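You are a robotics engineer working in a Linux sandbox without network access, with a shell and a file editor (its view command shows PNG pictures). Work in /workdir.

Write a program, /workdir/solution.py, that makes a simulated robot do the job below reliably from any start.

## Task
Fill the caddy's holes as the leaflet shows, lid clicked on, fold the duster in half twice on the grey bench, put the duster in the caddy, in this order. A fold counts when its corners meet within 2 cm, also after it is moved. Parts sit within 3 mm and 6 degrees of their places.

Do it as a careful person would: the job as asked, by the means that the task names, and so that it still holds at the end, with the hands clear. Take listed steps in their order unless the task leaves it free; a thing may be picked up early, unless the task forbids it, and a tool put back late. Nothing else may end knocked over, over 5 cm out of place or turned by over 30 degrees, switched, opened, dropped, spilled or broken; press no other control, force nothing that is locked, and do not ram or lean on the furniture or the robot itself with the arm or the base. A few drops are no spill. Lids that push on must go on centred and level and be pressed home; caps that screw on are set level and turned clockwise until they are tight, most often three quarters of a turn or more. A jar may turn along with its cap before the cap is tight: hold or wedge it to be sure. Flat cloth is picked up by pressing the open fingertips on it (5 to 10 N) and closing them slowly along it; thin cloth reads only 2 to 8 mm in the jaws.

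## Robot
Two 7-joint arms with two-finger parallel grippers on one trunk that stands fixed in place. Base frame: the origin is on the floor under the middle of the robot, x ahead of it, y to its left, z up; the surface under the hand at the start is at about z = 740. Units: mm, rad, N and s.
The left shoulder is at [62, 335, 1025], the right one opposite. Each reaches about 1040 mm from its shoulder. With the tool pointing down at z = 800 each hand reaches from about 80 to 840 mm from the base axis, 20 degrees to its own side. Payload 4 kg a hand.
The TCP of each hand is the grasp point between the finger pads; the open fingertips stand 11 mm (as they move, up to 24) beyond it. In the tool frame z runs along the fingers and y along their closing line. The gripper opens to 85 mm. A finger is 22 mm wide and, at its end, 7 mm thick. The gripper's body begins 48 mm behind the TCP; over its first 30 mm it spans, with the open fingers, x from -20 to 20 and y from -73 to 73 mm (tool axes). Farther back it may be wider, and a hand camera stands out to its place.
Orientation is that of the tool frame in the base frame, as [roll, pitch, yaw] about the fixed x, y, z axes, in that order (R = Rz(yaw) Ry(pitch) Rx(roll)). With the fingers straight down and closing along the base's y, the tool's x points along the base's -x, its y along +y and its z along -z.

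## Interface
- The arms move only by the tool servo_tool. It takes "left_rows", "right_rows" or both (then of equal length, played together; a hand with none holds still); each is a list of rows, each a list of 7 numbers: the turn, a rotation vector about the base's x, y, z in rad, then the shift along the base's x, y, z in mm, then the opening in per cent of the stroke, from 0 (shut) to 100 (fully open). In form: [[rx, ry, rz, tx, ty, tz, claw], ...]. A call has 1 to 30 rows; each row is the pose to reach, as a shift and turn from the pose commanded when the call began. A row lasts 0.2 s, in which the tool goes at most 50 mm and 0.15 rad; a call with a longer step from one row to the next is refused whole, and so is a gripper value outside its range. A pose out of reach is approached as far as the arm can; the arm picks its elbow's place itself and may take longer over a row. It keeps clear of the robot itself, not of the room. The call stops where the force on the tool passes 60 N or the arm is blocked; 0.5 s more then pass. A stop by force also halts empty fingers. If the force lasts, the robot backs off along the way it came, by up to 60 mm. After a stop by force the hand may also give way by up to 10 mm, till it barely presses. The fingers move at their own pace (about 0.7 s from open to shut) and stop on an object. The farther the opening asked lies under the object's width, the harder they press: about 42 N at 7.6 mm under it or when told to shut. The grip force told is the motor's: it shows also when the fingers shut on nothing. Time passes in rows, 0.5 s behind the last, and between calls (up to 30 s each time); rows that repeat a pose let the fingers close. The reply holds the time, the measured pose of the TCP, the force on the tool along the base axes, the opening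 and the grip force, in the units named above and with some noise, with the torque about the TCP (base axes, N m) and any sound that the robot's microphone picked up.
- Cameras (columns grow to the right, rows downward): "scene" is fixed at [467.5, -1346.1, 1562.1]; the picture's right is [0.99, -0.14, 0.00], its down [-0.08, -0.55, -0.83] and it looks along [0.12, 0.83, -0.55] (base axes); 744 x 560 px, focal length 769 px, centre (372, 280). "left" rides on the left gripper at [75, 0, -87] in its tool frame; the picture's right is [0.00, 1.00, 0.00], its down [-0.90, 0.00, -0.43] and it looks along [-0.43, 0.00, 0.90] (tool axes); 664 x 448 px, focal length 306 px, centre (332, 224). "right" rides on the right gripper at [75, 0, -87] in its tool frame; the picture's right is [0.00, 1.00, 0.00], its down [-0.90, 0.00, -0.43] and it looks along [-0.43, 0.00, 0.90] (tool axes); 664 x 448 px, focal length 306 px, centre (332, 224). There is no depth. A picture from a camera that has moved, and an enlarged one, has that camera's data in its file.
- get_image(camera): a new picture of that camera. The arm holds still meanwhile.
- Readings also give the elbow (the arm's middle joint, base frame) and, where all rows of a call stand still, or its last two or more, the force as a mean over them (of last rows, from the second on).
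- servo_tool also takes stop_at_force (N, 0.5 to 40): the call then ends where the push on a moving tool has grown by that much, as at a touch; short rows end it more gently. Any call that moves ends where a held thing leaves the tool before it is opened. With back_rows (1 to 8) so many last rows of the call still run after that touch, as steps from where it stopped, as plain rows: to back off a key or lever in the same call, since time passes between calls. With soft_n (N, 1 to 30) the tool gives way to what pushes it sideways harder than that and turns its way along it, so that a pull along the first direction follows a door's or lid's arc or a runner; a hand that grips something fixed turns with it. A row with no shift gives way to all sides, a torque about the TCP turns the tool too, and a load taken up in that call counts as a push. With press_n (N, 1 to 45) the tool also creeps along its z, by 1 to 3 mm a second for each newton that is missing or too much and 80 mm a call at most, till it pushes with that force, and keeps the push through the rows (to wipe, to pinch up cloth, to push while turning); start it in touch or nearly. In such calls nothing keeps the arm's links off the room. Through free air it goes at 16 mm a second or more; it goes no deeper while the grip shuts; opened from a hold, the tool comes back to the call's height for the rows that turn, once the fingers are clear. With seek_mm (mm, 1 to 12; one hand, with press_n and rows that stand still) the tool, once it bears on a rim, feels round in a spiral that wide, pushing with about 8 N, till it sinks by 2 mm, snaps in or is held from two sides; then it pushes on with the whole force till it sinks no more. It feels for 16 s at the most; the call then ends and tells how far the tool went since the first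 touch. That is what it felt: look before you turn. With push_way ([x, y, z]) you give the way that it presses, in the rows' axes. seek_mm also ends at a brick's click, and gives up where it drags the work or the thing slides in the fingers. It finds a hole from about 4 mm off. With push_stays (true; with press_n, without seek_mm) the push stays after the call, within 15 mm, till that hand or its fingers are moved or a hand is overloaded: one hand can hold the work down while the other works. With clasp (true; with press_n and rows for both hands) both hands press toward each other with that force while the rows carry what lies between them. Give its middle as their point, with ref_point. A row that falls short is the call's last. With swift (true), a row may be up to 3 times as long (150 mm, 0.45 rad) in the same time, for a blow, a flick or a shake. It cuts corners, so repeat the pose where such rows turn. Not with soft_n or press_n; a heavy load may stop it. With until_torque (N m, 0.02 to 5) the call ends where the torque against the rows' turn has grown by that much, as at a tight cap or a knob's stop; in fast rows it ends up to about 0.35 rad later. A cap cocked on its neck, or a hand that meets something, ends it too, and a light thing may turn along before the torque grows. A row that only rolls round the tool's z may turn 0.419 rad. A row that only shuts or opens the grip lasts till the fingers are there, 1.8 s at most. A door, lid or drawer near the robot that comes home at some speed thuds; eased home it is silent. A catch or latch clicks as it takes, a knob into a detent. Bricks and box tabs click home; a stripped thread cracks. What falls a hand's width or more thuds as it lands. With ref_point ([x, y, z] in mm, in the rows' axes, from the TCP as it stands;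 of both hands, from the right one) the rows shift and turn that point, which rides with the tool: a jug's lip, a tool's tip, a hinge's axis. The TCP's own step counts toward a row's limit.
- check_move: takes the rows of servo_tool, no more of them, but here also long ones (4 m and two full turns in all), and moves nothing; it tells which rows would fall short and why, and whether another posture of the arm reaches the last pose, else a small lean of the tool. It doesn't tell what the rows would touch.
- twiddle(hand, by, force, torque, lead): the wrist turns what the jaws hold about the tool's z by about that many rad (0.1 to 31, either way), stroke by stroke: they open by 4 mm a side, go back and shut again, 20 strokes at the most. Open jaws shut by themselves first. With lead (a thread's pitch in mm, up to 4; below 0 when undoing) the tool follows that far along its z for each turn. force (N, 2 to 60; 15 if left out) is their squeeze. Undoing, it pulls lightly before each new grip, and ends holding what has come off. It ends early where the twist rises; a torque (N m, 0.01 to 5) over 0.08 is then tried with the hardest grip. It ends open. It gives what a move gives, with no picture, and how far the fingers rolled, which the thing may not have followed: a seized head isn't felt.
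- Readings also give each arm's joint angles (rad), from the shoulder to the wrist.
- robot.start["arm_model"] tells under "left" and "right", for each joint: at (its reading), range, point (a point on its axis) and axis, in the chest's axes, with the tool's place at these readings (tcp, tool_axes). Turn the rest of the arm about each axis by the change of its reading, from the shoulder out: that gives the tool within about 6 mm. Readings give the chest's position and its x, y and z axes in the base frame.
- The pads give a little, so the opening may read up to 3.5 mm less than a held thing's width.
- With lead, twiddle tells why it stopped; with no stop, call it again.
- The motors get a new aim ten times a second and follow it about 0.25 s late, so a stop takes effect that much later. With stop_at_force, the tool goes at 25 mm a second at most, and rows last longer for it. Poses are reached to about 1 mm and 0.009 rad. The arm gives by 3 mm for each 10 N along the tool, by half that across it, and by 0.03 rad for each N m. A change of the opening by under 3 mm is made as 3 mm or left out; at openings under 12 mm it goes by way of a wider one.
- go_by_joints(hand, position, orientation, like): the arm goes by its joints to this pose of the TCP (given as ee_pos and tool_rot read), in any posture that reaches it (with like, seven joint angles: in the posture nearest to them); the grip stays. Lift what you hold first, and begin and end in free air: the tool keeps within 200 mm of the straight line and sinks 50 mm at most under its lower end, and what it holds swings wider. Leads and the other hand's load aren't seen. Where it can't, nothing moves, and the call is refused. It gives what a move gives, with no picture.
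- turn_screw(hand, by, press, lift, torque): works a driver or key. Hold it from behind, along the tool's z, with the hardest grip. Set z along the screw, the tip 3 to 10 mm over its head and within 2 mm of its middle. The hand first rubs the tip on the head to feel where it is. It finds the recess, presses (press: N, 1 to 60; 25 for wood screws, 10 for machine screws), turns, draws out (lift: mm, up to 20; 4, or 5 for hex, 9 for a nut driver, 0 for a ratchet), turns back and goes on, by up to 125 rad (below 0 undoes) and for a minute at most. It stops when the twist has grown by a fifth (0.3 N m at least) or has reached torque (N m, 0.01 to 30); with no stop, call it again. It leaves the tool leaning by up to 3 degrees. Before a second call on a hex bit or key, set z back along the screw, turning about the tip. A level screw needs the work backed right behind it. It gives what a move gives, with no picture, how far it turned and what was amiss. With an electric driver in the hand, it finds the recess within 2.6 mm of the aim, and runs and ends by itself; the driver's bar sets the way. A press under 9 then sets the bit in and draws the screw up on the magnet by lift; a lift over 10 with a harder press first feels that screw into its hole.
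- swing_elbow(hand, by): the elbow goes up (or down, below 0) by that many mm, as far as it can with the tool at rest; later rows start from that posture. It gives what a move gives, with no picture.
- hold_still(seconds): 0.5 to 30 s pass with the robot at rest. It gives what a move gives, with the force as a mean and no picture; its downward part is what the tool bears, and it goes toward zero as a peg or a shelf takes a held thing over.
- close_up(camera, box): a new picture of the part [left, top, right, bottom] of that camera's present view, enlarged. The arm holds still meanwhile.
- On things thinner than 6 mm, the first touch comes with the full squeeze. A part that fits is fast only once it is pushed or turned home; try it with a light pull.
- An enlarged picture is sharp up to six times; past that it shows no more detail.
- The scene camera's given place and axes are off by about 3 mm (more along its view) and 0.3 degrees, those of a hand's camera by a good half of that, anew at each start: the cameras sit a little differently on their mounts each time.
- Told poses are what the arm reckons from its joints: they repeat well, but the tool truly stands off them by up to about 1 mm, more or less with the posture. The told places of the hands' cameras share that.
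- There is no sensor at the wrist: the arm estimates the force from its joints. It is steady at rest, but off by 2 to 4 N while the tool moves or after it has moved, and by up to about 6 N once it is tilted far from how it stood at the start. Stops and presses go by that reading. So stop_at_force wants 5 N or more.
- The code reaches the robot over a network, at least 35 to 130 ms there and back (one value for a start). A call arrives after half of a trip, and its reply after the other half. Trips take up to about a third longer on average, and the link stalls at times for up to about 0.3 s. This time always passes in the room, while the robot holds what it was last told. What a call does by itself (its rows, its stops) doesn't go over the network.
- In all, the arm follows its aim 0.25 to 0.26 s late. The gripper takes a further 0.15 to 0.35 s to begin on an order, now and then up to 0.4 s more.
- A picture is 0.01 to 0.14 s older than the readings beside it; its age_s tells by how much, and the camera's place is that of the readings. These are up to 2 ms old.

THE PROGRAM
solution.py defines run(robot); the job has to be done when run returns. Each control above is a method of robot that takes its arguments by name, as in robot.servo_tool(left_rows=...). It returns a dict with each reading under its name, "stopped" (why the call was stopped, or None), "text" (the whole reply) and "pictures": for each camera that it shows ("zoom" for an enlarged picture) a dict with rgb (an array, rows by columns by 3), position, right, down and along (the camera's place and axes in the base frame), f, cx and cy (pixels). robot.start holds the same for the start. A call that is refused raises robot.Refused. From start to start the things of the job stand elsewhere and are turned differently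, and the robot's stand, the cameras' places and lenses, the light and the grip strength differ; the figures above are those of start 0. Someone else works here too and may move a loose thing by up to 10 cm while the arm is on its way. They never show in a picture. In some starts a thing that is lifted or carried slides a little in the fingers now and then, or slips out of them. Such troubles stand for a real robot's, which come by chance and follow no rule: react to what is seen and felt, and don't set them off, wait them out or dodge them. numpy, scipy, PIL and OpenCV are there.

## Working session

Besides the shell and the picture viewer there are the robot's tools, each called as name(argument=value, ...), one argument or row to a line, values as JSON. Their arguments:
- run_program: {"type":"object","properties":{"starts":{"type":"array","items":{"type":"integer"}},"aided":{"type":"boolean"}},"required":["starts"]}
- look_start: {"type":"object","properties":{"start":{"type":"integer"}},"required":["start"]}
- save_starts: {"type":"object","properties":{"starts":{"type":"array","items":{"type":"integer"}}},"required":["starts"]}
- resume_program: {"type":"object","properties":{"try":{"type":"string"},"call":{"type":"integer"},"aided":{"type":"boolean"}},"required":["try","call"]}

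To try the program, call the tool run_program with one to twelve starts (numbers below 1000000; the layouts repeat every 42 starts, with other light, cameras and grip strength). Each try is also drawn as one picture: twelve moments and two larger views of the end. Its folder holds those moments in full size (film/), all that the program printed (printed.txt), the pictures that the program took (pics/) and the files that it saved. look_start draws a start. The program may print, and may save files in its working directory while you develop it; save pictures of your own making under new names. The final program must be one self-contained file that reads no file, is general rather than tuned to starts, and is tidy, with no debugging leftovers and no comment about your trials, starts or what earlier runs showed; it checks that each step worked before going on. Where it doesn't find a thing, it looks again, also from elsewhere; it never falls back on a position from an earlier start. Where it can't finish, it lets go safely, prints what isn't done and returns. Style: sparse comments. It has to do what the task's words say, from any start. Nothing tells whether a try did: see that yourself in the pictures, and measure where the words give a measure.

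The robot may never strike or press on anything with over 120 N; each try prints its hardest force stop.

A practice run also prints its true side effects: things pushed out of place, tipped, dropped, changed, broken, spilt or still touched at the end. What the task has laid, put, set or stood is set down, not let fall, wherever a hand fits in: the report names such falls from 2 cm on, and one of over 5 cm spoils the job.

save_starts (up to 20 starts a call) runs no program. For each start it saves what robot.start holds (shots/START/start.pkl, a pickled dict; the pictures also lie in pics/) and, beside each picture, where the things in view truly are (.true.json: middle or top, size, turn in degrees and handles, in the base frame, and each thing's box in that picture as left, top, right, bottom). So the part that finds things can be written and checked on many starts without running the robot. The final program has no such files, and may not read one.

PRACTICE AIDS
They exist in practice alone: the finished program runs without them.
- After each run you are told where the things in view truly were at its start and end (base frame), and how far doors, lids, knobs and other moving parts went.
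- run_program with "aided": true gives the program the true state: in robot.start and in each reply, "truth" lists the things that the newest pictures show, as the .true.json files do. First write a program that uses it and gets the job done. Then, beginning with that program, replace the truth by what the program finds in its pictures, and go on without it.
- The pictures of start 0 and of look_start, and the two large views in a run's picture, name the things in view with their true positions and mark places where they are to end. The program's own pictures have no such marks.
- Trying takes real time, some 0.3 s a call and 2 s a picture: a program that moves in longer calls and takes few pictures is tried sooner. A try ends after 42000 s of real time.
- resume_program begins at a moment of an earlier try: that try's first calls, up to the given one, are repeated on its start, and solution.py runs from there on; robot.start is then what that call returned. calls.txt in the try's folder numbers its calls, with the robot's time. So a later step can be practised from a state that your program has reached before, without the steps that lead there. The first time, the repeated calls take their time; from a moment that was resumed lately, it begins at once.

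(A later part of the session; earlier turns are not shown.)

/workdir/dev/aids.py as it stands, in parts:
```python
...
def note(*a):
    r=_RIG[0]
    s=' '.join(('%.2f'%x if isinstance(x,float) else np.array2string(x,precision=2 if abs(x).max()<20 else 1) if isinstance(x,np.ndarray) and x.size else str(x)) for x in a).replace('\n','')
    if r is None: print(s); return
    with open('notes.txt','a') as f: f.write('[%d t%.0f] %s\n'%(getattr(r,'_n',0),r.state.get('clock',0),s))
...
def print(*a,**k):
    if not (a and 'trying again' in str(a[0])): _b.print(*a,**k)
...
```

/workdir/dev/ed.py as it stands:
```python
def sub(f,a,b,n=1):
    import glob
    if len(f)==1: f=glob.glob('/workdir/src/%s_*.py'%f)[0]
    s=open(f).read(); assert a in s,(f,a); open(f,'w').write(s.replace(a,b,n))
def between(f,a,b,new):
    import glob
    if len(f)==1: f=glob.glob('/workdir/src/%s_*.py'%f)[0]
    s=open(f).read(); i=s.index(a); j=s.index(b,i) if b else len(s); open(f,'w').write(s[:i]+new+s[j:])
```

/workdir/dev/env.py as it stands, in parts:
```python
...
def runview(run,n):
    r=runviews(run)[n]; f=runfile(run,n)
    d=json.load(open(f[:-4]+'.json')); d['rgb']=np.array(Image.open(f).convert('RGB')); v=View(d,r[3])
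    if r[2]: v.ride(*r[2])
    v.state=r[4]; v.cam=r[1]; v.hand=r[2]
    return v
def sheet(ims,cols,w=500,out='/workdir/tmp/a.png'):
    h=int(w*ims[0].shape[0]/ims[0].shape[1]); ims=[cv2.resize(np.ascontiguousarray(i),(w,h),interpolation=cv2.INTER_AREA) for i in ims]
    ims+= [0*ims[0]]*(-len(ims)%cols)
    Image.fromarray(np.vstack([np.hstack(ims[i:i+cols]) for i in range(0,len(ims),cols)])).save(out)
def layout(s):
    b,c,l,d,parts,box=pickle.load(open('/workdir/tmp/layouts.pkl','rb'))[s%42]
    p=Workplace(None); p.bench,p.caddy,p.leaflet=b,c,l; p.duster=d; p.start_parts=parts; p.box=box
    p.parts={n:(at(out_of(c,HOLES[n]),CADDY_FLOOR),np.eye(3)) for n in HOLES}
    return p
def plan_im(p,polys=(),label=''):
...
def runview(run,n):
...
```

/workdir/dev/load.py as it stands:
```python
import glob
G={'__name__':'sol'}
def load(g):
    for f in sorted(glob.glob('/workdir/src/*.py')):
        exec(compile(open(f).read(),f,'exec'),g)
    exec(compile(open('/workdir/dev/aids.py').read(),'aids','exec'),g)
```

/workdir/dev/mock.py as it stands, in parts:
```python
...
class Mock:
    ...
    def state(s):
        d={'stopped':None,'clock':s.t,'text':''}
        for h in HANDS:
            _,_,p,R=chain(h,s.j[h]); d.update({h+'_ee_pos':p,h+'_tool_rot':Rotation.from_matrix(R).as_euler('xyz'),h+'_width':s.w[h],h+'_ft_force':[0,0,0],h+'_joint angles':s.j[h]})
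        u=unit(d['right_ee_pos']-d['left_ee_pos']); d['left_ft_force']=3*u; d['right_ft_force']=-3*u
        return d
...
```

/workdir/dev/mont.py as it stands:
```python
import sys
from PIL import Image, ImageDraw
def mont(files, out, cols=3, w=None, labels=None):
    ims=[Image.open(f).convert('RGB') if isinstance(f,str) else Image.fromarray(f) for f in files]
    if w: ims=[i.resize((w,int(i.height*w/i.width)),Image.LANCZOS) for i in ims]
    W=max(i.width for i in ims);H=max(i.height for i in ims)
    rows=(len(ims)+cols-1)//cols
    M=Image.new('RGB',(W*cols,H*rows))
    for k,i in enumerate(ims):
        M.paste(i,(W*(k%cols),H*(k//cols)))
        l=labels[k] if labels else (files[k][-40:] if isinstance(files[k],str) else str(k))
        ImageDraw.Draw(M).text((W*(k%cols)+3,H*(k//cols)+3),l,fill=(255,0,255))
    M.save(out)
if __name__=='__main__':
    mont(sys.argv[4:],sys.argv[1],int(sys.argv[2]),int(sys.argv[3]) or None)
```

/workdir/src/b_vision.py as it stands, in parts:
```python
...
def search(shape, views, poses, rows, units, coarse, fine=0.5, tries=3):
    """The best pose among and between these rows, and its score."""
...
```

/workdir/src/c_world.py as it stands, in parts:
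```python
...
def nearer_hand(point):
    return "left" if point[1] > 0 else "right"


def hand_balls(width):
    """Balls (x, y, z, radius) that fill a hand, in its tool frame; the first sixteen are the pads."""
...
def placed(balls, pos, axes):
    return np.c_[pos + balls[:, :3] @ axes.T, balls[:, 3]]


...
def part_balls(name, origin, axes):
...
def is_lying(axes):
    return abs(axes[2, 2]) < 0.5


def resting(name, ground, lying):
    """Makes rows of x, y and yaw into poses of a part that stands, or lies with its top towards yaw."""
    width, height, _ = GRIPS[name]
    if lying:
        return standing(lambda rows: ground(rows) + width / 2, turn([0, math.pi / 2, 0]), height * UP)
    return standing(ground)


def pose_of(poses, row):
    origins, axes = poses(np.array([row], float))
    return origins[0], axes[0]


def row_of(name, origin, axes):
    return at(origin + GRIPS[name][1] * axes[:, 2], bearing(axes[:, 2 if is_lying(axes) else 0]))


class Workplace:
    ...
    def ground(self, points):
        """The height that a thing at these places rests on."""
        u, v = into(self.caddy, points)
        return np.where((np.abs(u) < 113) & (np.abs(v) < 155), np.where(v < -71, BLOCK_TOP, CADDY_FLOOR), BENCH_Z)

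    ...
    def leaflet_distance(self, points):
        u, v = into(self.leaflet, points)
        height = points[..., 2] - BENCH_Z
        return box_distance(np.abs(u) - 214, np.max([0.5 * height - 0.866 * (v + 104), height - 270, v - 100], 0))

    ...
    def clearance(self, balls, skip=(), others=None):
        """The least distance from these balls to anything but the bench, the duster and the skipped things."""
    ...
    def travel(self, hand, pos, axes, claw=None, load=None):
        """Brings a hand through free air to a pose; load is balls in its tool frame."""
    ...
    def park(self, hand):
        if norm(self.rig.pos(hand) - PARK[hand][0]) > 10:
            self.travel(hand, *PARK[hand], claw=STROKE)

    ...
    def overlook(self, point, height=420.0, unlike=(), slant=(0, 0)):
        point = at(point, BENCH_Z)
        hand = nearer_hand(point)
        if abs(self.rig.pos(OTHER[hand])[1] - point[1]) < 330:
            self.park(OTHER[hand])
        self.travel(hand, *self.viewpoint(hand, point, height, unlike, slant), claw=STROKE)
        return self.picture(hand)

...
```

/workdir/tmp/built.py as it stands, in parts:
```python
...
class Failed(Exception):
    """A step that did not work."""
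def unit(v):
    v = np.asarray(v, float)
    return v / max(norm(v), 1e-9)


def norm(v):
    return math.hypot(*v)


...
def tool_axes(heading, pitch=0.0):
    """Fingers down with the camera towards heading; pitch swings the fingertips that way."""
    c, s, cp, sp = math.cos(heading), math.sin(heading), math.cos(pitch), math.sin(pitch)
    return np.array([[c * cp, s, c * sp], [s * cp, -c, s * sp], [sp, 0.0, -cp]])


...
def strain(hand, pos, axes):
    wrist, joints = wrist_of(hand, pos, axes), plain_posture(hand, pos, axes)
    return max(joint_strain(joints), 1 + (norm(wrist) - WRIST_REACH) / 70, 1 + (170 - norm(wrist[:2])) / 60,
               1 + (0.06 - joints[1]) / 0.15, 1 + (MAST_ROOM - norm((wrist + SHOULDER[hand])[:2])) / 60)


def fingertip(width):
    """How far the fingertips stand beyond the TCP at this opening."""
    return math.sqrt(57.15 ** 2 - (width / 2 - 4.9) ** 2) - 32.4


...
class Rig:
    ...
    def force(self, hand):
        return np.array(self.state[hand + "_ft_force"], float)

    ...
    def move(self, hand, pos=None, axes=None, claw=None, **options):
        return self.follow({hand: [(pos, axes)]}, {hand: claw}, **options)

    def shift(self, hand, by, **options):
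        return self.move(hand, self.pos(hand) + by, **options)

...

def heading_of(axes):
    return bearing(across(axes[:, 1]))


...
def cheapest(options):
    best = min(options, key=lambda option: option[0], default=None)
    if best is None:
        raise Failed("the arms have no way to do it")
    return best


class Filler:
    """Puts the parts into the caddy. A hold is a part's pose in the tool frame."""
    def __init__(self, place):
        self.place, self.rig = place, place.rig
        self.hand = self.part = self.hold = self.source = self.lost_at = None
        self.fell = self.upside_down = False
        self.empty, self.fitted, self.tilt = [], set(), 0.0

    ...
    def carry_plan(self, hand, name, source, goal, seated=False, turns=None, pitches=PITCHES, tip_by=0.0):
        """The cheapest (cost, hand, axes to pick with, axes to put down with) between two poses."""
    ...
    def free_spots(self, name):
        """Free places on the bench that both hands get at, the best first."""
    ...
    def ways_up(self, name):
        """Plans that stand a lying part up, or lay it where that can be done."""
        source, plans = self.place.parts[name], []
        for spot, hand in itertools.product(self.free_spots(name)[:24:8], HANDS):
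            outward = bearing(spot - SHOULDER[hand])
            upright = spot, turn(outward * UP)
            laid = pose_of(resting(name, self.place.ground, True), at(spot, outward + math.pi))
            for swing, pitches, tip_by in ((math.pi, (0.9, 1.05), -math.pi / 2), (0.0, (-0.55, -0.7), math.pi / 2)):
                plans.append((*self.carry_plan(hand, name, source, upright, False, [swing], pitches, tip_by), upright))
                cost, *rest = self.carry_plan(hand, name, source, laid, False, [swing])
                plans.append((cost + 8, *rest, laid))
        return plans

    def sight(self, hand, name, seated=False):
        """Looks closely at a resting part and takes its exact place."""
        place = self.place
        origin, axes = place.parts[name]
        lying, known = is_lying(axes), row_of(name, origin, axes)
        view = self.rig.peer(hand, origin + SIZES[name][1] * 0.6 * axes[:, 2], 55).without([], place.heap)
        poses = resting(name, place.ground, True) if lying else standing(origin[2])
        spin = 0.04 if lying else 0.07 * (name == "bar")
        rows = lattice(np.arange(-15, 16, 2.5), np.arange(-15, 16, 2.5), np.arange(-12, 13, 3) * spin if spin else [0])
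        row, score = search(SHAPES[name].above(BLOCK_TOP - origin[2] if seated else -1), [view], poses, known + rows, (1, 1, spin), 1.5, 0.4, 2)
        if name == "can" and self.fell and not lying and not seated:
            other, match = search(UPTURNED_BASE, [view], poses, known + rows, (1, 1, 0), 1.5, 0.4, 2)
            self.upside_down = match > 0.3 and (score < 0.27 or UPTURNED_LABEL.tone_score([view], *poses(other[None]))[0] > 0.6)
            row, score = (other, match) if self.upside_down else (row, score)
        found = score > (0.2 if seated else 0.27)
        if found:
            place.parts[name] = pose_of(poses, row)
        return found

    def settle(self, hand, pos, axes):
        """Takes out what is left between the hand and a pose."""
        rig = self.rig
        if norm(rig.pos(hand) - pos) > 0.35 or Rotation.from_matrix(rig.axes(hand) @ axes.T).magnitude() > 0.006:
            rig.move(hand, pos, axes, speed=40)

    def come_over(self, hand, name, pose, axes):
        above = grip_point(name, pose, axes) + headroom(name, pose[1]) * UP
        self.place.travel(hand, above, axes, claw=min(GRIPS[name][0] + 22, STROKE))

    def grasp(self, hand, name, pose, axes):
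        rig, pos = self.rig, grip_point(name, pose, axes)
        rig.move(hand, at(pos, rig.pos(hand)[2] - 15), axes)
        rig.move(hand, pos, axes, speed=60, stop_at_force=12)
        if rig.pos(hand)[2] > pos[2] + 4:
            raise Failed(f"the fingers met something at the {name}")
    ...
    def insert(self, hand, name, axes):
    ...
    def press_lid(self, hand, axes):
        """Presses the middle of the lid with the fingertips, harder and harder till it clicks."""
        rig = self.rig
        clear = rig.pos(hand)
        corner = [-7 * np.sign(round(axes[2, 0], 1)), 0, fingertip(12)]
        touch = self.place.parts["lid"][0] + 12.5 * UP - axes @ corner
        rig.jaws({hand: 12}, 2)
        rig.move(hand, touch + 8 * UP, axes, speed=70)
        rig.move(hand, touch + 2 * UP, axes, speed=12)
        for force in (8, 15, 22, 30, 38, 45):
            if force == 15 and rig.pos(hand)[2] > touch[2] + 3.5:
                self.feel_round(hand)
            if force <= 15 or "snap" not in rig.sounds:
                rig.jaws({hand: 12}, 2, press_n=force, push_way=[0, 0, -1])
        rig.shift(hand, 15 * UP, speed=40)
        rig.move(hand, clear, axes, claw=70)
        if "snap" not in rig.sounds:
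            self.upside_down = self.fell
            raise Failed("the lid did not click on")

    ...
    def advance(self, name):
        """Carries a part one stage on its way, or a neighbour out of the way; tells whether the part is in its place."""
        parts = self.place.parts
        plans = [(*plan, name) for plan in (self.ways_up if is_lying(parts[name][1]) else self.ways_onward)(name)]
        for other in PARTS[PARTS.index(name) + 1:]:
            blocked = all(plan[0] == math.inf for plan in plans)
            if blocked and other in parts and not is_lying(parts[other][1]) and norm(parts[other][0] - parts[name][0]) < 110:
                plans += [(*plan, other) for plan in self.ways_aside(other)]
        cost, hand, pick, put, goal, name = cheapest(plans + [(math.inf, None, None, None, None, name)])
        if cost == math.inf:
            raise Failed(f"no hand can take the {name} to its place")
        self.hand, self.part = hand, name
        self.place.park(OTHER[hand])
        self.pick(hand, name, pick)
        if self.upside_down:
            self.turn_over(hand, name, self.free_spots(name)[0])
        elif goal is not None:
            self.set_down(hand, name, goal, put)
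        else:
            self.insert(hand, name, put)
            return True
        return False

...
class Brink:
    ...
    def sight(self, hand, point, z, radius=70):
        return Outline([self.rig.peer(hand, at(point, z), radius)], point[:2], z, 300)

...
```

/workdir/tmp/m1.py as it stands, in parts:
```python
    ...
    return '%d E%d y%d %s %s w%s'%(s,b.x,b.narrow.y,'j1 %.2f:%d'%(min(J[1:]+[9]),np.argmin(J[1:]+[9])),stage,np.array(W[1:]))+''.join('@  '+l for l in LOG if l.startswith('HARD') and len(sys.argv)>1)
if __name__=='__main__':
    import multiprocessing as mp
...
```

```bash
cd /workdir && python3 - <<'E'
import sys; sys.path.insert(0,'dev')
from ed import *
sub('d','''def heading_of(axes):''','''def lowest_tip(axes, width):
    """From the TCP to where the fingertips first touch a level thing."""
    return axes @ [-7 * np.sign(round(axes[2, 0], 1)), 0, fingertip(width)]


def heading_of(axes):''')
sub('d','''        corner = [-7 * np.sign(round(axes[2, 0], 1)), 0, fingertip(12)]
        touch = self.place.parts["lid"][0] + 12.5 * UP - axes @ corner
''','''        touch = self.place.parts["lid"][0] + 12.5 * UP - lowest_tip(axes, 12)
''')
sub('d','''            laid = pose_of(resting(name, self.place.ground, True), at(spot, outward + math.pi))
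            for swing, pitches, tip_by in ((math.pi, (0.9, 1.05), -math.pi / 2), (0.0, (-0.55, -0.7), math.pi / 2)):
                plans.append((*self.carry_plan(hand, name, source, upright, False, [swing], pitches, tip_by), upright))
                cost, *rest = self.carry_plan(hand, name, source, laid, False, [swing])
                plans.append((cost + 8, *rest, laid))
        return plans
''','''            for swing, pitches, tip_by in ((math.pi, (0.9, 1.05), -math.pi / 2), (0.0, (-0.55, -0.7), math.pi / 2)):
                plans.append((*self.carry_plan(hand, name, source, upright, False, [swing], pitches, tip_by), upright))
            for swing, yaw in ((math.pi, math.pi), (0.0, 1.9), (0.0, -1.9)):
                laid = pose_of(resting(name, self.place.ground, True), at(spot, outward + yaw))
                cost, *rest = self.carry_plan(hand, name, source, laid, False, [swing])
                plans.append((cost + 8, *rest, laid))
        return plans

    def way_loose(self, name):
        """The hand, its pose and the stroke with which shut fingertips draw a part away from what hems it in."""
        place, pose = self.place, self.place.parts[name]
        row, own = row_of(name, *pose), part_balls(name, *pose)
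        top = at(row, place.ground(row) + (GRIPS[name][0] if is_lying(pose[1]) else SIZES[name][1]))
        homeward = unit(at((450, 0), top[2]) - top)
        out = max((at(way(row[2] + swing), 0) for swing in np.arange(0, 6.28, math.pi / 4)),
                  key=lambda out: min(place.clearance(placed(own, 25 * out, np.eye(3)), [name]), 50) + 5 * out @ homeward)
        options = []
        for hand, swing, pitch, beyond in itertools.product(HANDS, np.arange(0, 6.28, math.pi / 4), PITCHES + (0.85,), (11, 7, 3, -1)):
            axes = tool_axes(row[2] + swing, pitch)
            pos = top - 2.3 * UP - beyond * out - lowest_tip(axes, 0)
            effort = max(strain(hand, pos, axes), strain(hand, pos + 45 * UP, axes))
            if effort < 1:
                stroke = (16 + 2 * beyond) * out
                swept = np.concatenate([placed(hand_balls(0), pos + step, axes) for step in (0, stroke, 45 * UP)])
                if place.clearance(swept, [name]) > 0:
                    options.append((effort + abs(pitch) - beyond / 3, hand, pos, axes, stroke))
        return cheapest(options)[1:]

    def draw_loose(self, name):
        place, rig, planned = self.place, self.rig, row_of(name, *self.place.parts[name])
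        hand, pos, axes, stroke = self.way_loose(name)
        self.hand, self.part = hand, name
        place.park(OTHER[hand])
        place.overlook(pos, 260)
        if not self.sight(nearer_hand(pos), name):
            raise Failed(f"the {name} is not where it was")
        pos += at(row_of(name, *place.parts[name]) - planned, 0)
        place.park(OTHER[hand])
        place.travel(hand, pos + 45 * UP, axes, claw=0)
        rig.move(hand, pos + 8 * UP, axes, speed=60, stop_at_force=12)
        rig.move(hand, pos, axes, speed=15, stop_at_force=12)
        note("rake", name, pos, stroke, rig.pos(hand) - pos, rig.force(hand))
        rig.move(hand, pos + stroke, axes, speed=20, stop_at_force=20)
        rig.shift(hand, 60 * UP, speed=60)
        self.lost_at = place.parts.pop(name)[0]
''')
sub('d','''        if cost == math.inf:
            raise Failed(f"no hand can take the {name} to its place")
''','''        if cost == math.inf:
            self.draw_loose(name)
            return False
''')
E
for r in 096_start25 096_start101 094_start36 097_start236; do echo $r; grep -n "TROUBLE\|plan\|True" runs/$r/notes.txt | grep -B4 -m1 "no hand" | cut -c1-150; done; sed -n 160,168p runs/097_start236/calls.txt
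```

```text
096_start25
52:[82 t144] plan stick [inf 1.2] right True
56:[90 t156] TROUBLE the load left the fingers
59:[97 t164] spot stick True [ 834.2 -286.     5.1] 0.67
60:[97 t164] plan stick [inf inf inf inf inf inf inf inf inf inf inf inf inf inf inf inf inf inf inf inf inf inf inf inf] left False
61:[97 t164] TROUBLE no hand can take the stick to its place
096_start101
45:[73 t142] plan stick [2.44 0.27] right True
49:[81 t158] TROUBLE the load left the fingers
52:[88 t167] spot stick True [728.4  43.2   2.2] 0.67
53:[88 t167] plan stick [inf inf inf inf inf inf inf inf inf inf inf inf inf inf inf inf inf inf inf inf inf inf inf inf] left False
54:[88 t167] TROUBLE no hand can take the stick to its place
094_start36
60:[105 t174] plan brush [0.9 inf] left True
65:[116 t194] TROUBLE the caddy is not where it was
71:[126 t210] spot brush True [718.  126.4   3.3] 0.43
72:[126 t210] plan brush [inf inf inf inf inf inf inf inf inf inf inf inf inf inf inf inf inf inf inf inf inf inf inf inf] left False
73:[126 t210] TROUBLE no hand can take the brush to its place
097_start236
82:[150 t278] plan brush [inf 2.5] right True
86:[158 t295] TROUBLE the load left the fingers
89:[165 t302] spot brush True [ 706.7 -570.1    6. ] 0.53
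90:[165 t302] plan brush [inf inf inf inf inf inf inf inf inf inf inf inf inf inf inf inf inf inf inf inf inf inf inf inf] left False
91:[165 t302] TROUBLE no hand can take the brush to its place
160 297.6 s servo_tool
161 297.6 s get_image
162 299.6 s servo_tool
163 299.7 s get_image
164 302.1 s servo_tool
165 302.2 s get_image
166 305.6 s servo_tool
167 305.7 s get_image
168 308.2 s servo_tool
```

```bash
cd /workdir && python3 - <<'E'
import sys; sys.path.insert(0,'dev')
from ed import *
between('d','    def draw_loose','        place.travel(hand, pos + 45 * UP','''    def draw_loose(self, name):
        place, rig, spot = self.place, self.rig, row_of(name, *self.place.parts[name])[:2]
        place.overlook(spot, 260)
        if not self.sight(nearer_hand(spot), name) or sum(norm(spot - other) < 4 for other in self.drawn) > 1:
            raise Failed(f"no hand can take the {name}")
        hand, pos, axes, stroke = self.way_loose(name)
        self.hand, self.part = hand, name
        self.drawn.append(spot)
        place.park(OTHER[hand])
''')
sub('d','self.empty, self.fitted, self.tilt = [], set(), 0.0','self.empty, self.drawn, self.fitted, self.tilt = [], [], set(), 0.0')
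E
cat > tmp/lie.py <<'E'
import sys; sys.path.insert(0,'dev')
from env import *
np.set_printoptions(precision=1,suppress=True,linewidth=200)
def trial(s,name,row,lying=True,verbose=False):
    p=layout(s); p.parts={n:v for n,v in p.parts.items() if PARTS.index(n)<PARTS.index(name)}; f=Filler(p); log=[]
    p.parts[name]=pose_of(resting(name,p.ground,lying),row)
    for k in range(9):
        ly=is_lying(p.parts[name][1])
        plan=cheapest((f.ways_up if ly else f.ways_onward)(name))
        if plan[0]<math.inf:
            if plan[-1] is None or not is_lying(plan[-1][1]): return log+['ok']
            p.parts[name]=plan[-1]; log.append('lay'); continue
        try: hand,pos,axes,stroke=f.way_loose(name)
        except Failed: return log+['STUCK']
        log.append('rake%d'%norm(stroke))
        o,a=p.parts[name]; o=o+stroke*(0.8 if norm(stroke)>28 or not ly or name=='bar' else 0.45); r=row_of(name,o,a); p.parts[name]=pose_of(resting(name,p.ground,ly),r)
    return log+['LOOP']
if __name__=='__main__':
  for c in [(25,'stick',(834.2,-286,5.1)),(101,'stick',(728.4,43.2,2.2)),(36,'brush',(718,126.4,3.3)),(236,'brush',(706.7,-570.1,6.0))]: print(c,trial(*c))
  rng=np.random.default_rng(int(sys.argv[1])); n=0
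  while n<int(sys.argv[2]):
    s=rng.integers(42); p=layout(s); name=rng.choice(PARTS); lying=name!='lid' and (name!='can' or rng.random()<.5)
    p.parts={n:v for n,v in p.parts.items() if PARTS.index(n)<PARTS.index(name)}
    row=np.array([p.bench[0]-340+rng.random()*480,p.bench[1]+rng.uniform(-560,560),rng.uniform(0,6.28)])
    pose=pose_of(resting(name,p.ground,lying),row); c=p.clearance(part_balls(name,*pose))
    if c<-0.5 or c>12 or p.ground(row)==BLOCK_TOP: continue
    n+=1; r=trial(s,name,row,lying)
    print(s,name,lying,row,'leaf' if p.leaflet_distance(pose[0])<70 else 'tray' if p.ground(row)>741 else 'caddy',round(c),r)
E
time python3 tmp/lie.py 0 60
```

```text
(25, 'stick', (834.2, -286, 5.1)) ['rake38', 'rake38', 'lay', 'ok']
(101, 'stick', (728.4, 43.2, 2.2)) ['ok']
(36, 'brush', (718, 126.4, 3.3)) ['STUCK']
(236, 'brush', (706.7, -570.1, 6.0)) ['rake37', 'rake38', 'lay', 'ok']
7 brush True [723.1  89.4   4.6] caddy 5 ['lay', 'ok']
24 bar True [ 637.2 -192.5    3.1] tray 10 ['rake38', 'ok']
0 stick True [ 798.7 -132.9    3.3] leaf 6 ['ok']
26 lid False [ 862.6 -336.1    1.1] leaf 11 ['rake38', 'ok']
12 can True [ 534.5 -262.1    0.3] caddy 0 ['rake38', 'ok']
13 stick True [736.8 -57.6   2.9] leaf 6 ['ok']
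36 stick True [563.5  49.3   1. ] caddy 0 ['rake30', 'lay', 'lay', 'lay', 'lay', 'lay', 'lay', 'lay', 'lay', 'LOOP']
26 stick True [864.8 179.2   5.2] leaf 10 ['rake38', 'rake38', 'lay', 'ok']
17 lid False [ 451.9 -260.3    2.6] caddy 5 ['ok']
21 can True [ 654.7 -493.3    3.6] tray 11 ['rake38', 'ok']
15 brush True [ 912.4 -118.7    1. ] leaf 5 ['rake38', 'rake38', 'rake38', 'rake38', 'lay', 'ok']
23 brush True [735.3 165.9   1.5] leaf 11 ['ok']
29 brush True [ 688.3 -305.7    5.1] leaf 4 ['lay', 'ok']
21 bar True [ 676.7 -356.6    4.1] leaf 4 ['lay', 'ok']
6 brush True [ 745.5 -570.3    1.8] caddy 11 ['lay', 'ok']
7 lid False [697.  -78.    0.8] leaf 2 ['ok']
14 brush True [ 659.8 -212.7    2.1] tray 9 ['ok']
25 bar True [ 690.1 -273.2    2.2] caddy 1 ['ok']
33 brush True [ 523.9 -431.3    3.6] caddy 11 ['ok']
3 can True [ 622.9 -268.     3.5] leaf 10 ['ok']
10 bar True [ 699.7 -425.7    5.5] tray 1 ['rake38', 'lay', 'ok']
33 lid False [ 931.1 -226.7    2. ] leaf 10 ['ok']
1 lid False [ 368.9 -146.6    2.6] caddy 2 ['ok']
3 lid False [ 459.5 -234.6    3.3] tray 5 ['ok']
8 can False [ 536.3 -545.8    3.8] caddy 2 ['ok']
23 lid False [ 726.8 -335.     2.2] leaf 2 ['ok']
31 stick True [ 669.2 -312.     1.9] caddy 11 ['rake38', 'lay', 'ok']
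16 stick True [ 475.8 -481.9    1.2] tray 11 ['ok']
6 can False [ 598.8 -579.3    5.3] tray 4 ['ok']
35 stick True [ 739.9 -513.9    2.5] tray 5 ['ok']
39 stick True [ 393.5 -295.     1.2] caddy 7 ['ok']
29 can True [ 427.  -630.9    4.3] caddy 1 ['ok']
39 can False [ 622.8 -314.9    3.1] leaf 3 ['ok']
11 stick True [ 791.4 -465.9    5.4] caddy 0 ['lay', 'ok']
1 lid False [ 437.4 -489.1    5.5] caddy 0 ['ok']
24 bar True [562.7  23.3   0.6] caddy 8 ['ok']
33 lid False [869.4 183.6   3.8] leaf 9 ['ok']
14 brush True [ 522.9 -239.     2.6] caddy 8 ['ok']
7 brush True [ 562.6 -188.1    4.8] caddy 3 ['ok']
22 stick True [ 664.6 -374.1    3.1] tray 9 ['rake38', 'lay', 'ok']
31 bar True [ 470.7 -261.1    5.3] tray 6 ['ok']
32 can True [ 487.2 -411.9    2.5] tray 9 ['ok']
11 brush True [ 699.9 -526.3    5.3] caddy 10 ['lay', 'ok']
13 can True [ 755.  -104.     5.3] leaf 2 ['rake38', 'lay', 'ok']
0 lid False [799.4 -10.7   2.7] leaf 9 ['ok']
19 can True [ 558.7 -332.7    5.3] caddy 8 ['rake38', 'ok']
14 lid False [ 606.4 -294.8    0.8] tray 8 ['ok']
26 stick True [705.1 -48.8   3.3] leaf 1 ['ok']
0 bar True [ 834.6 -313.7    3.7] leaf 3 ['ok']
28 lid False [755.2 210.9   2.8] leaf 2 ['ok']
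8 can False [ 615.  -559.9    5.5] caddy 5 ['ok']
40 lid False [ 413.2 -399.8    1.6] caddy 9 ['ok']
15 lid False [ 675.8 -214.1    2.6] tray 0 ['ok']
41 can True [ 806.3 -560.     5.2] caddy 2 ['lay', 'ok']
14 stick True [ 823.2 -185.3    4.5] leaf 4 ['rake37', 'rake38', 'rake38', 'ok']
40 bar True [ 572.9 -100.8    2. ] caddy 6 ['ok']
30 bar True [ 423.3 -360.7    1.1] caddy 6 ['rake38', 'ok']
7 can True [ 477.6 -536.2    0.6] tray 2 ['rake38', 'ok']
13 can True [782.  185.9   1.7] leaf 5 ['rake38', 'ok']
4 bar True [ 829.7 -341.3    6.2] leaf 4 ['rake30', 'rake38', 'rake38', 'rake38', 'rake38', 'rake38', 'rake38', 'rake38', 'rake38', 'LOOP']
real	0m7.210s
user	0m7.331s
sys	0m0.060s
```

```bash
cd /workdir && cat > tmp/lie2.py <<'E'
from lie import *
ims=[]
for s,pt in((36,(718,126.4)),(36,(563,49)),(4,(829.7,-341.3))):
    p=layout(s); print(p.caddy,p.leaflet,p.clearance(np.array([[*pt,750,10]])),Filler(p).free_spots('stick')[:24:8])
    ims.append(plan_im(p,[np.array(pt)+[[-9,-9],[9,-9],[9,9],[-9,9]]]+[q[:2]+[[-5,-5],[5,5],[5,-5]] for q in Filler(p).free_spots('stick')[:24:8]],str(s)))
sheet(ims,3,600)
E
PYTHONPATH=tmp python3 tmp/lie2.py; sed -n 60,76p runs/094_start36/notes.txt | cut -c1-160
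```

```text
[105 t174] plan brush [0.9 inf] left True
[107 t178] sight brush [443.5 452.9   0. ] 0.42 [-0.3   0.16  0.  ]
[111 t185] grip brush 20.90 29.80 [-0.45 -0.28 -0.02]
[114 t191] slide brush 25.00 -0.44 0.53 TRUE(tool) [-0.4 -0.3 34.7] tilt 1 pitch 0.0
[116 t194] block brush [  1.55   2.91  -0.12 -15.28] 0.66 [0.66]
[116 t194] TROUBLE the caddy is not where it was
[118 t198] ROUTE fault left 0 51.76 [437.9 451.4 843.4] [-0.21  0.94 -0.15  0.97 -0.34  1.26  1.7 ]
[119 t200] ROUTE fault left 1 51.74 [437.9 451.4 843.4] [-0.22  0.94 -0.15  0.97 -0.33  1.26  1.69]
[120 t202] ROUTE fault left 2 51.74 [437.9 451.4 843.4] [-0.22  0.94 -0.15  0.97 -0.33  1.26  1.69]
[122 t205] caddy [601.1 182.1   1.7] 0.61
[126 t210] spot brush False [689.6 163.9   0. ] 0.16
[126 t210] spot brush True [718.  126.4   3.3] 0.43
[126 t210] plan brush [inf inf inf inf inf inf inf inf inf inf inf inf inf inf inf inf inf inf inf inf inf inf inf inf] left False
[126 t210] TROUBLE no hand can take the brush to its place
[130 t214] spot brush False [689.9 163.8   0. ] 0.17
[130 t214] spot brush True [717.9 128.8   3.4] 0.41
[134 t220] spot brush False [621.8 523.1   0. ] 0.11Traceback (most recent call last):
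  File "/workdir/tmp/lie2.py", line 1, in <module>
    from lie import *
  File "/workdir/tmp/lie.py", line 2, in <module>
    from env import *
  File "/workdir/dev/env.py", line 2, in <module>
    import load; load.load(globals())
                 ~~~~~~~~~^^^^^^^^^^^
  File "/workdir/dev/load.py", line 5, in load
    exec(compile(open(f).read(),f,'exec'),g)
    ~~~~^^^^^^^^^^^^^^^^^^^^^^^^^^^^^^^^^^^^
  File "/workdir/src/a_motion.py", line 7, in <module>
    import cv2
ModuleNotFoundError: No module named 'cv2'
```

View /workdir/tmp/a.png

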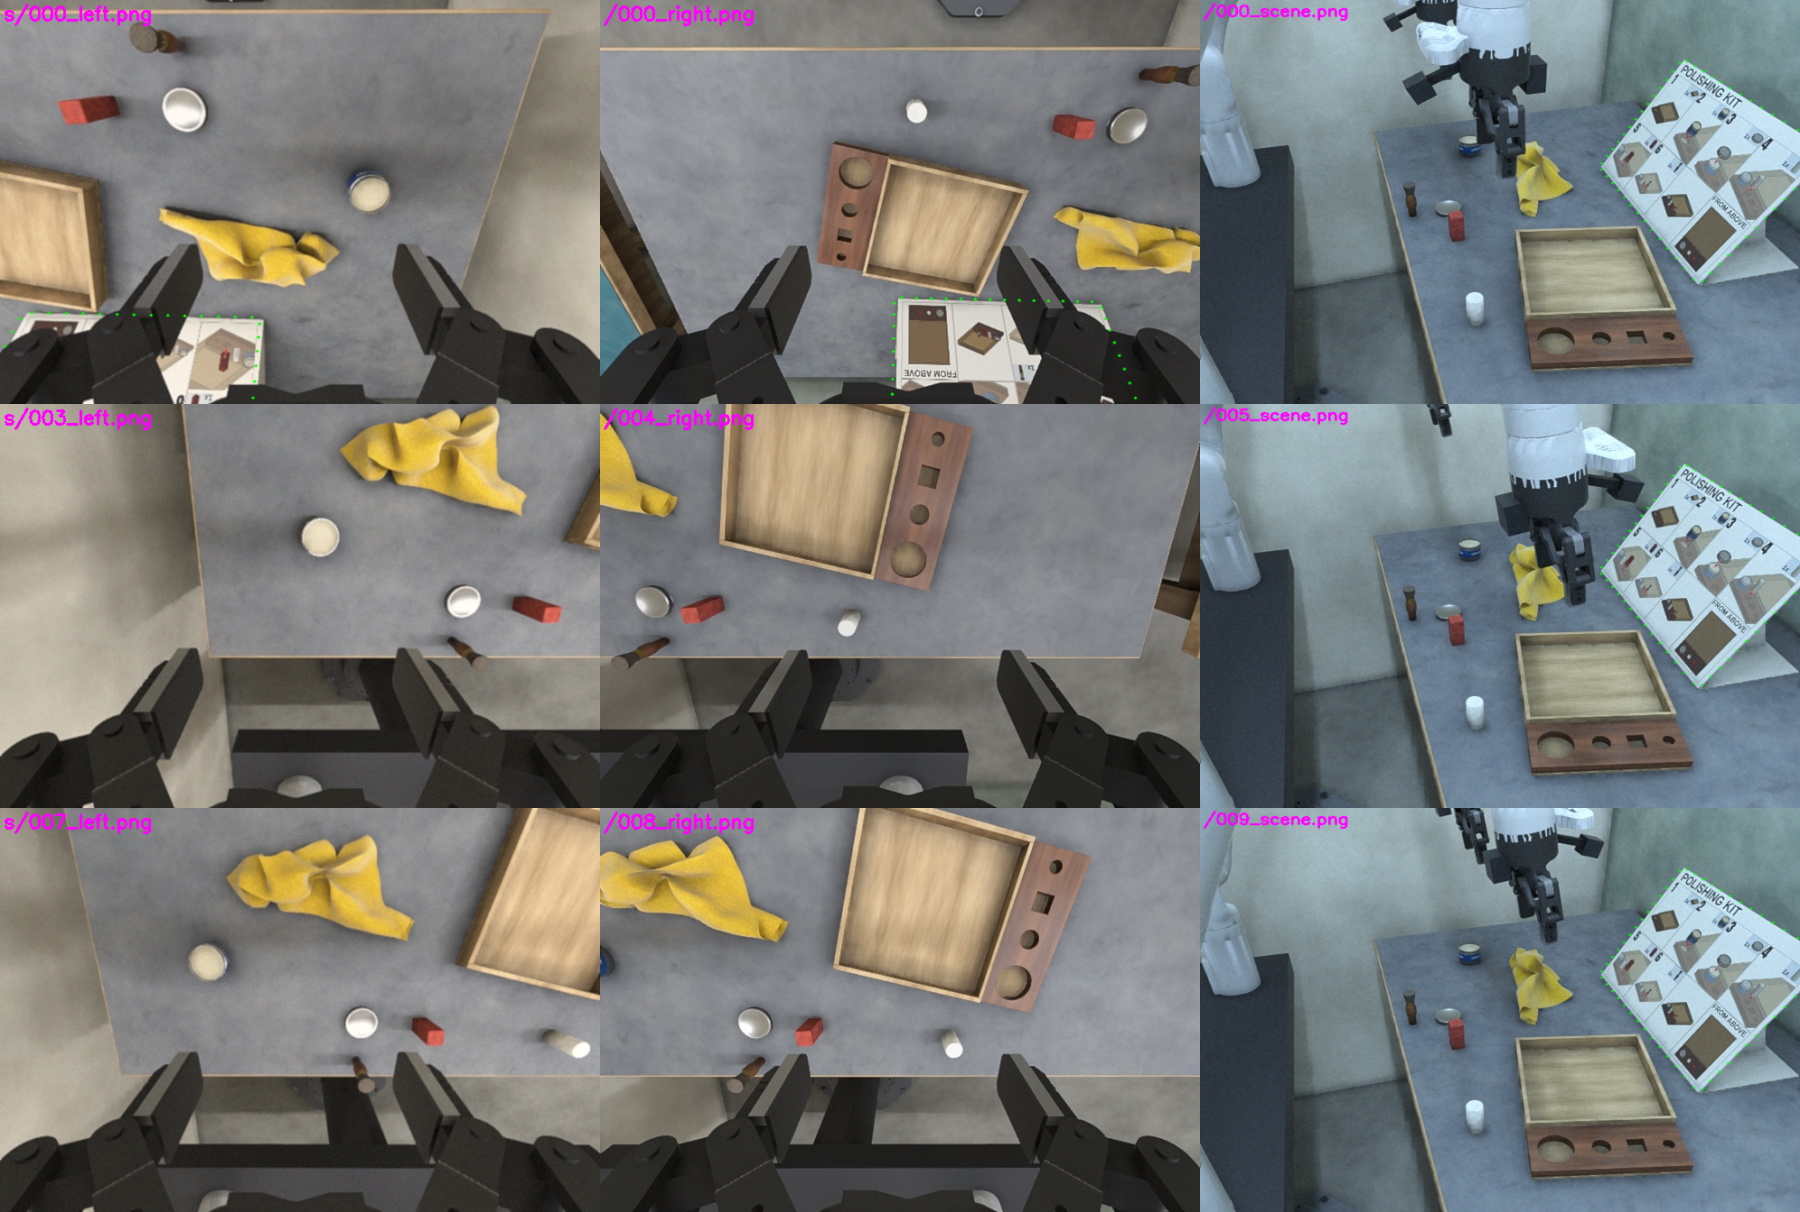

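```bash
cd /workdir && ls runs/094_start36/pics >/dev/null 2>&1 || tar xf keep/094_36.tar; cat >> tmp/lie2.py <<'E'
for n in (114,116,122,124,126):
    v=runview('094_start36',n); print(n,[ (t['centre'],t['tilt']) for t in v.state.get('truth') if t['name']=='dabbing brush']); ims.append(cv2.resize(v.rgb,(600,400)))
sheet(ims,3,600)
E
python3 tmp/lie2.py
```

```text
[602.  183.   -4.6] [907.3 240.   -1.5] -22.0 [[ 420.  -60.  740.]
 [ 440.  -80.  740.]
 [ 440. -120.  740.]]
[602.  183.   -4.6] [907.3 240.   -1.5] 5.450126040503051 [[ 420.  -60.  740.]
 [ 440.  -80.  740.]
 [ 440. -120.  740.]]
[ 634.  -503.    -1.9] [ 854.3 -108.1   -1.6] 10.346429463844004 [[500.   0. 740.]
 [520.  20. 740.]
 [520.  40. 740.]]
114 [([704.0, 293.0, 825.0], 1)]
116 [([705.0, 278.0, 851.0], 26)]
122 [([721.0, 343.0, 761.0], 105)]
124 [([786.0, 375.0, 751.0], 89)]
126 [([786.0, 375.0, 751.0], 89)]
```

View /workdir/tmp/a.png

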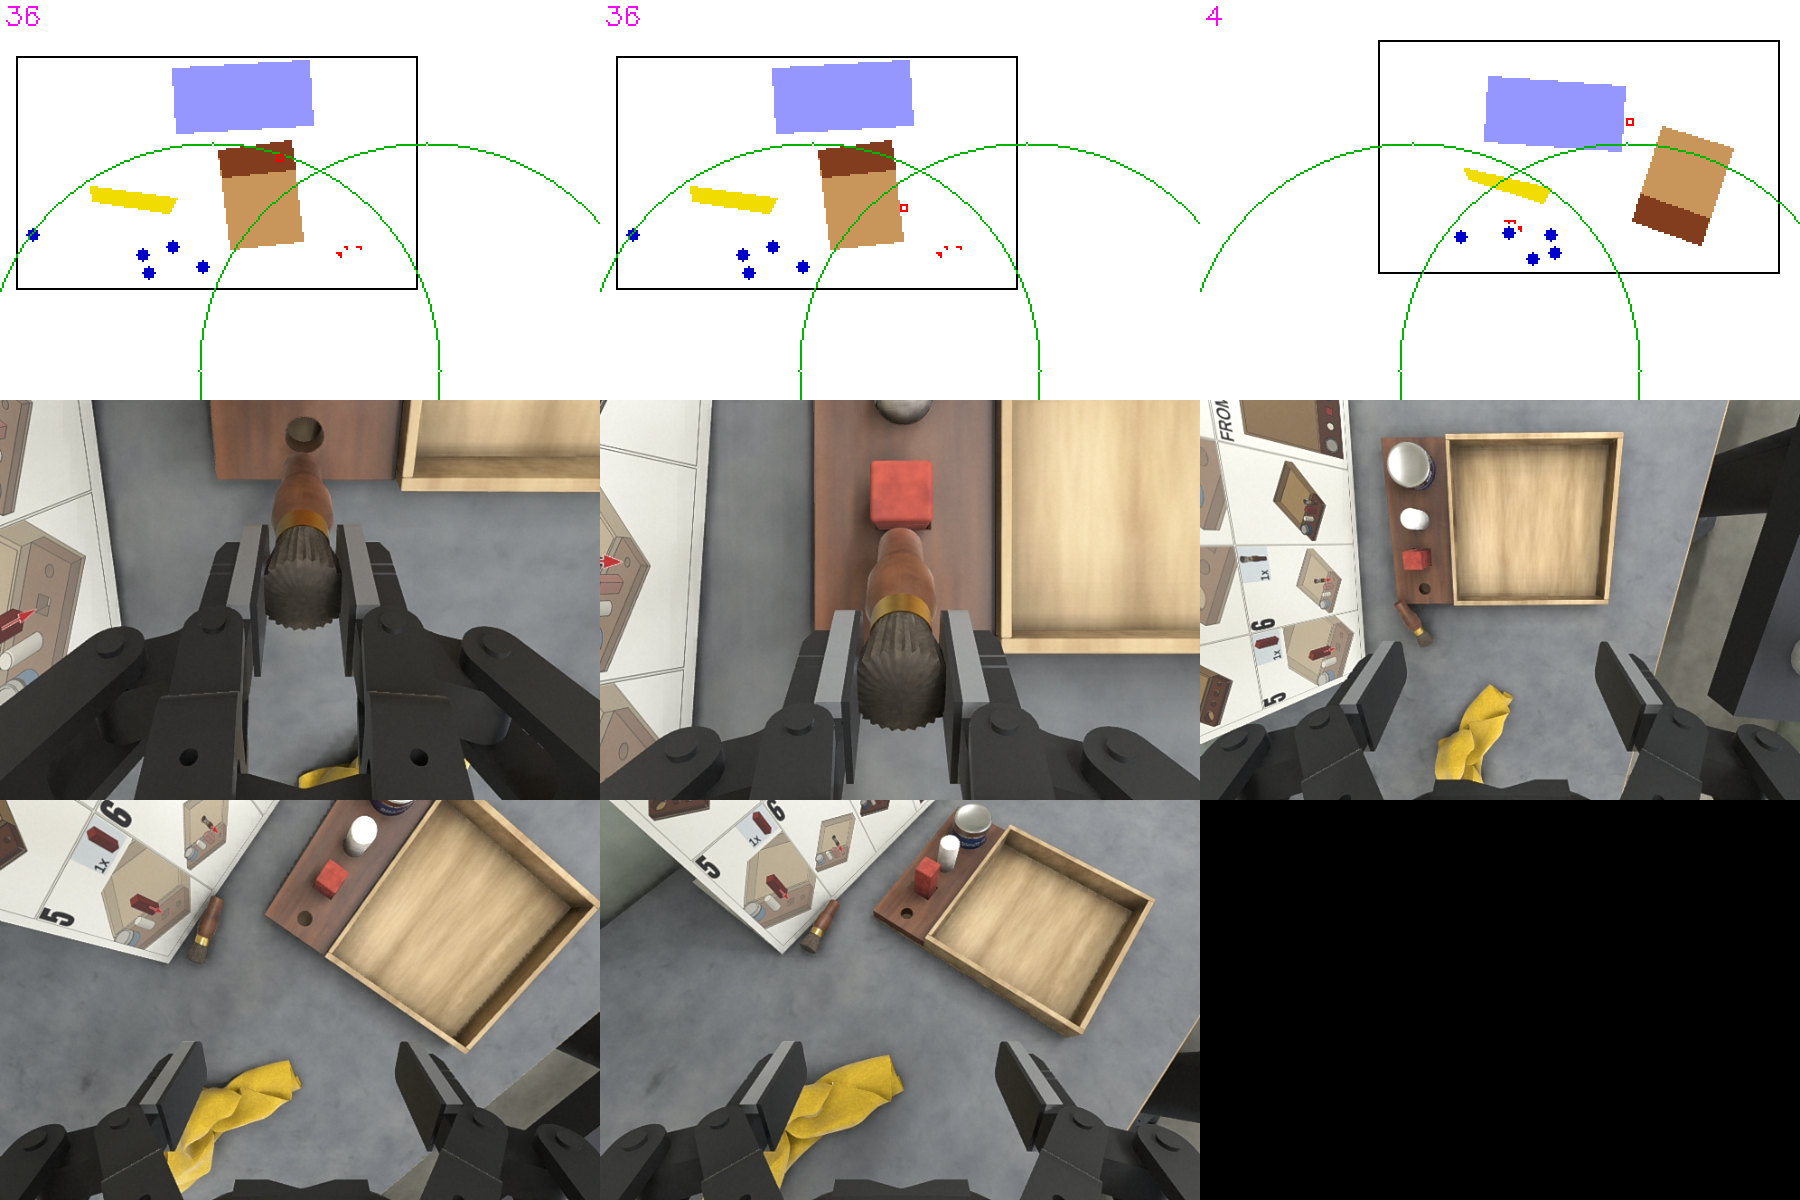

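```bash
cd /workdir && grep -H "slide .*TRUE" runs/0[789]*/notes.txt | python3 -c "
import sys,re
n=0
for l in sys.stdin:
    m=re.search(r'runs/(\S+)/notes.txt:\[(\d+) .*slide (\w+) (\S+) (\S+) (\S+) TRUE\(tool\) \[(.*)\] tilt (\S+) pitch (\S+)',l)
    t=[float(x) for x in m[7].split()]; n+=1
    if abs(float(m[4]))>2 or abs(float(m[5]))>0.05 or abs(t[2])>3 or 3<float(m[8])<80: print(m[1],m[2],m[3],m[4],m[5],m[6],t,m[8],m[9])
print(n)" | awk '!s[$3 $4 $5 $7 $8 $9]++' | head -90
```

```text
Traceback (most recent call last):
  File "<string>", line 6, in <module>
    t=[float(x) for x in m[7].split()]; n+=1
                         ~^^^
TypeError: 'NoneType' object is not subscriptable
```

```bash
cd /workdir && cat > tmp/slides.py <<'E'
import sys,re,glob
n=0; seen=set()
for f in sorted(glob.glob('runs/%s*/notes.txt'%sys.argv[1])):
  for l in open(f):
    m=re.search(r'\[(\d+) .*slide (\w+) (\S+) (\S+) (\S+) TRUE\(tool\) \[(.*)\] tilt (\S+) pitch (\S+)',l)
    if not m or l in seen: continue
    seen.add(l); t=[float(x) for x in m[6].split()]; n+=1
    if abs(float(m[3]))>2 or abs(float(m[4]))>0.05 or abs(t[2])>3 or 3<float(m[7])<80: print(f.split('/')[1],m[1],m[2],m[3],m[4],m[5],t,m[7],m[8])
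print(n)
E
python3 tmp/slides.py '0[89]' | tail -70
```

```text
084_start33 156 brush -3.00 0.00 0.30 [0.3, 0.0, -0.2] 0 0.6
094_start36 114 brush 25.00 -0.44 0.53 [-0.4, -0.3, 34.7] 1 0.0
095_start104 130 brush -3.00 0.04 0.51 [0.3, 1.0, -2.9] 1 0.0
095_start25 81 bar 4.00 -0.04 0.70 [1.7, 0.4, 3.7] 1 -0.0
095_start3 54 can 8.00 0.00 0.50 [1.9, 0.4, 7.6] 0 -0.2
095_start34 38 lid -4.00 0.00 0.60 [0.6, 0.6, -5.9] 0 -0.0
097_start236 107 bar 31.00 0.00 0.67 [-3.6, 0.4, 27.6] 1 0.2
097_start241 50 lid -4.00 0.00 0.48 [-1.2, 0.0, -6.1] 3 0.2
097_start243 125 brush -4.00 0.00 0.31 [-0.0, -0.2, 0.2] 1 0.6
097_start246 33 can 6.00 0.00 0.48 [-2.2, -0.2, 4.9] 1 0.2
097_start246 52 lid -4.00 0.00 0.54 [-0.9, 0.3, -7.8] 1 -0.2
320
```

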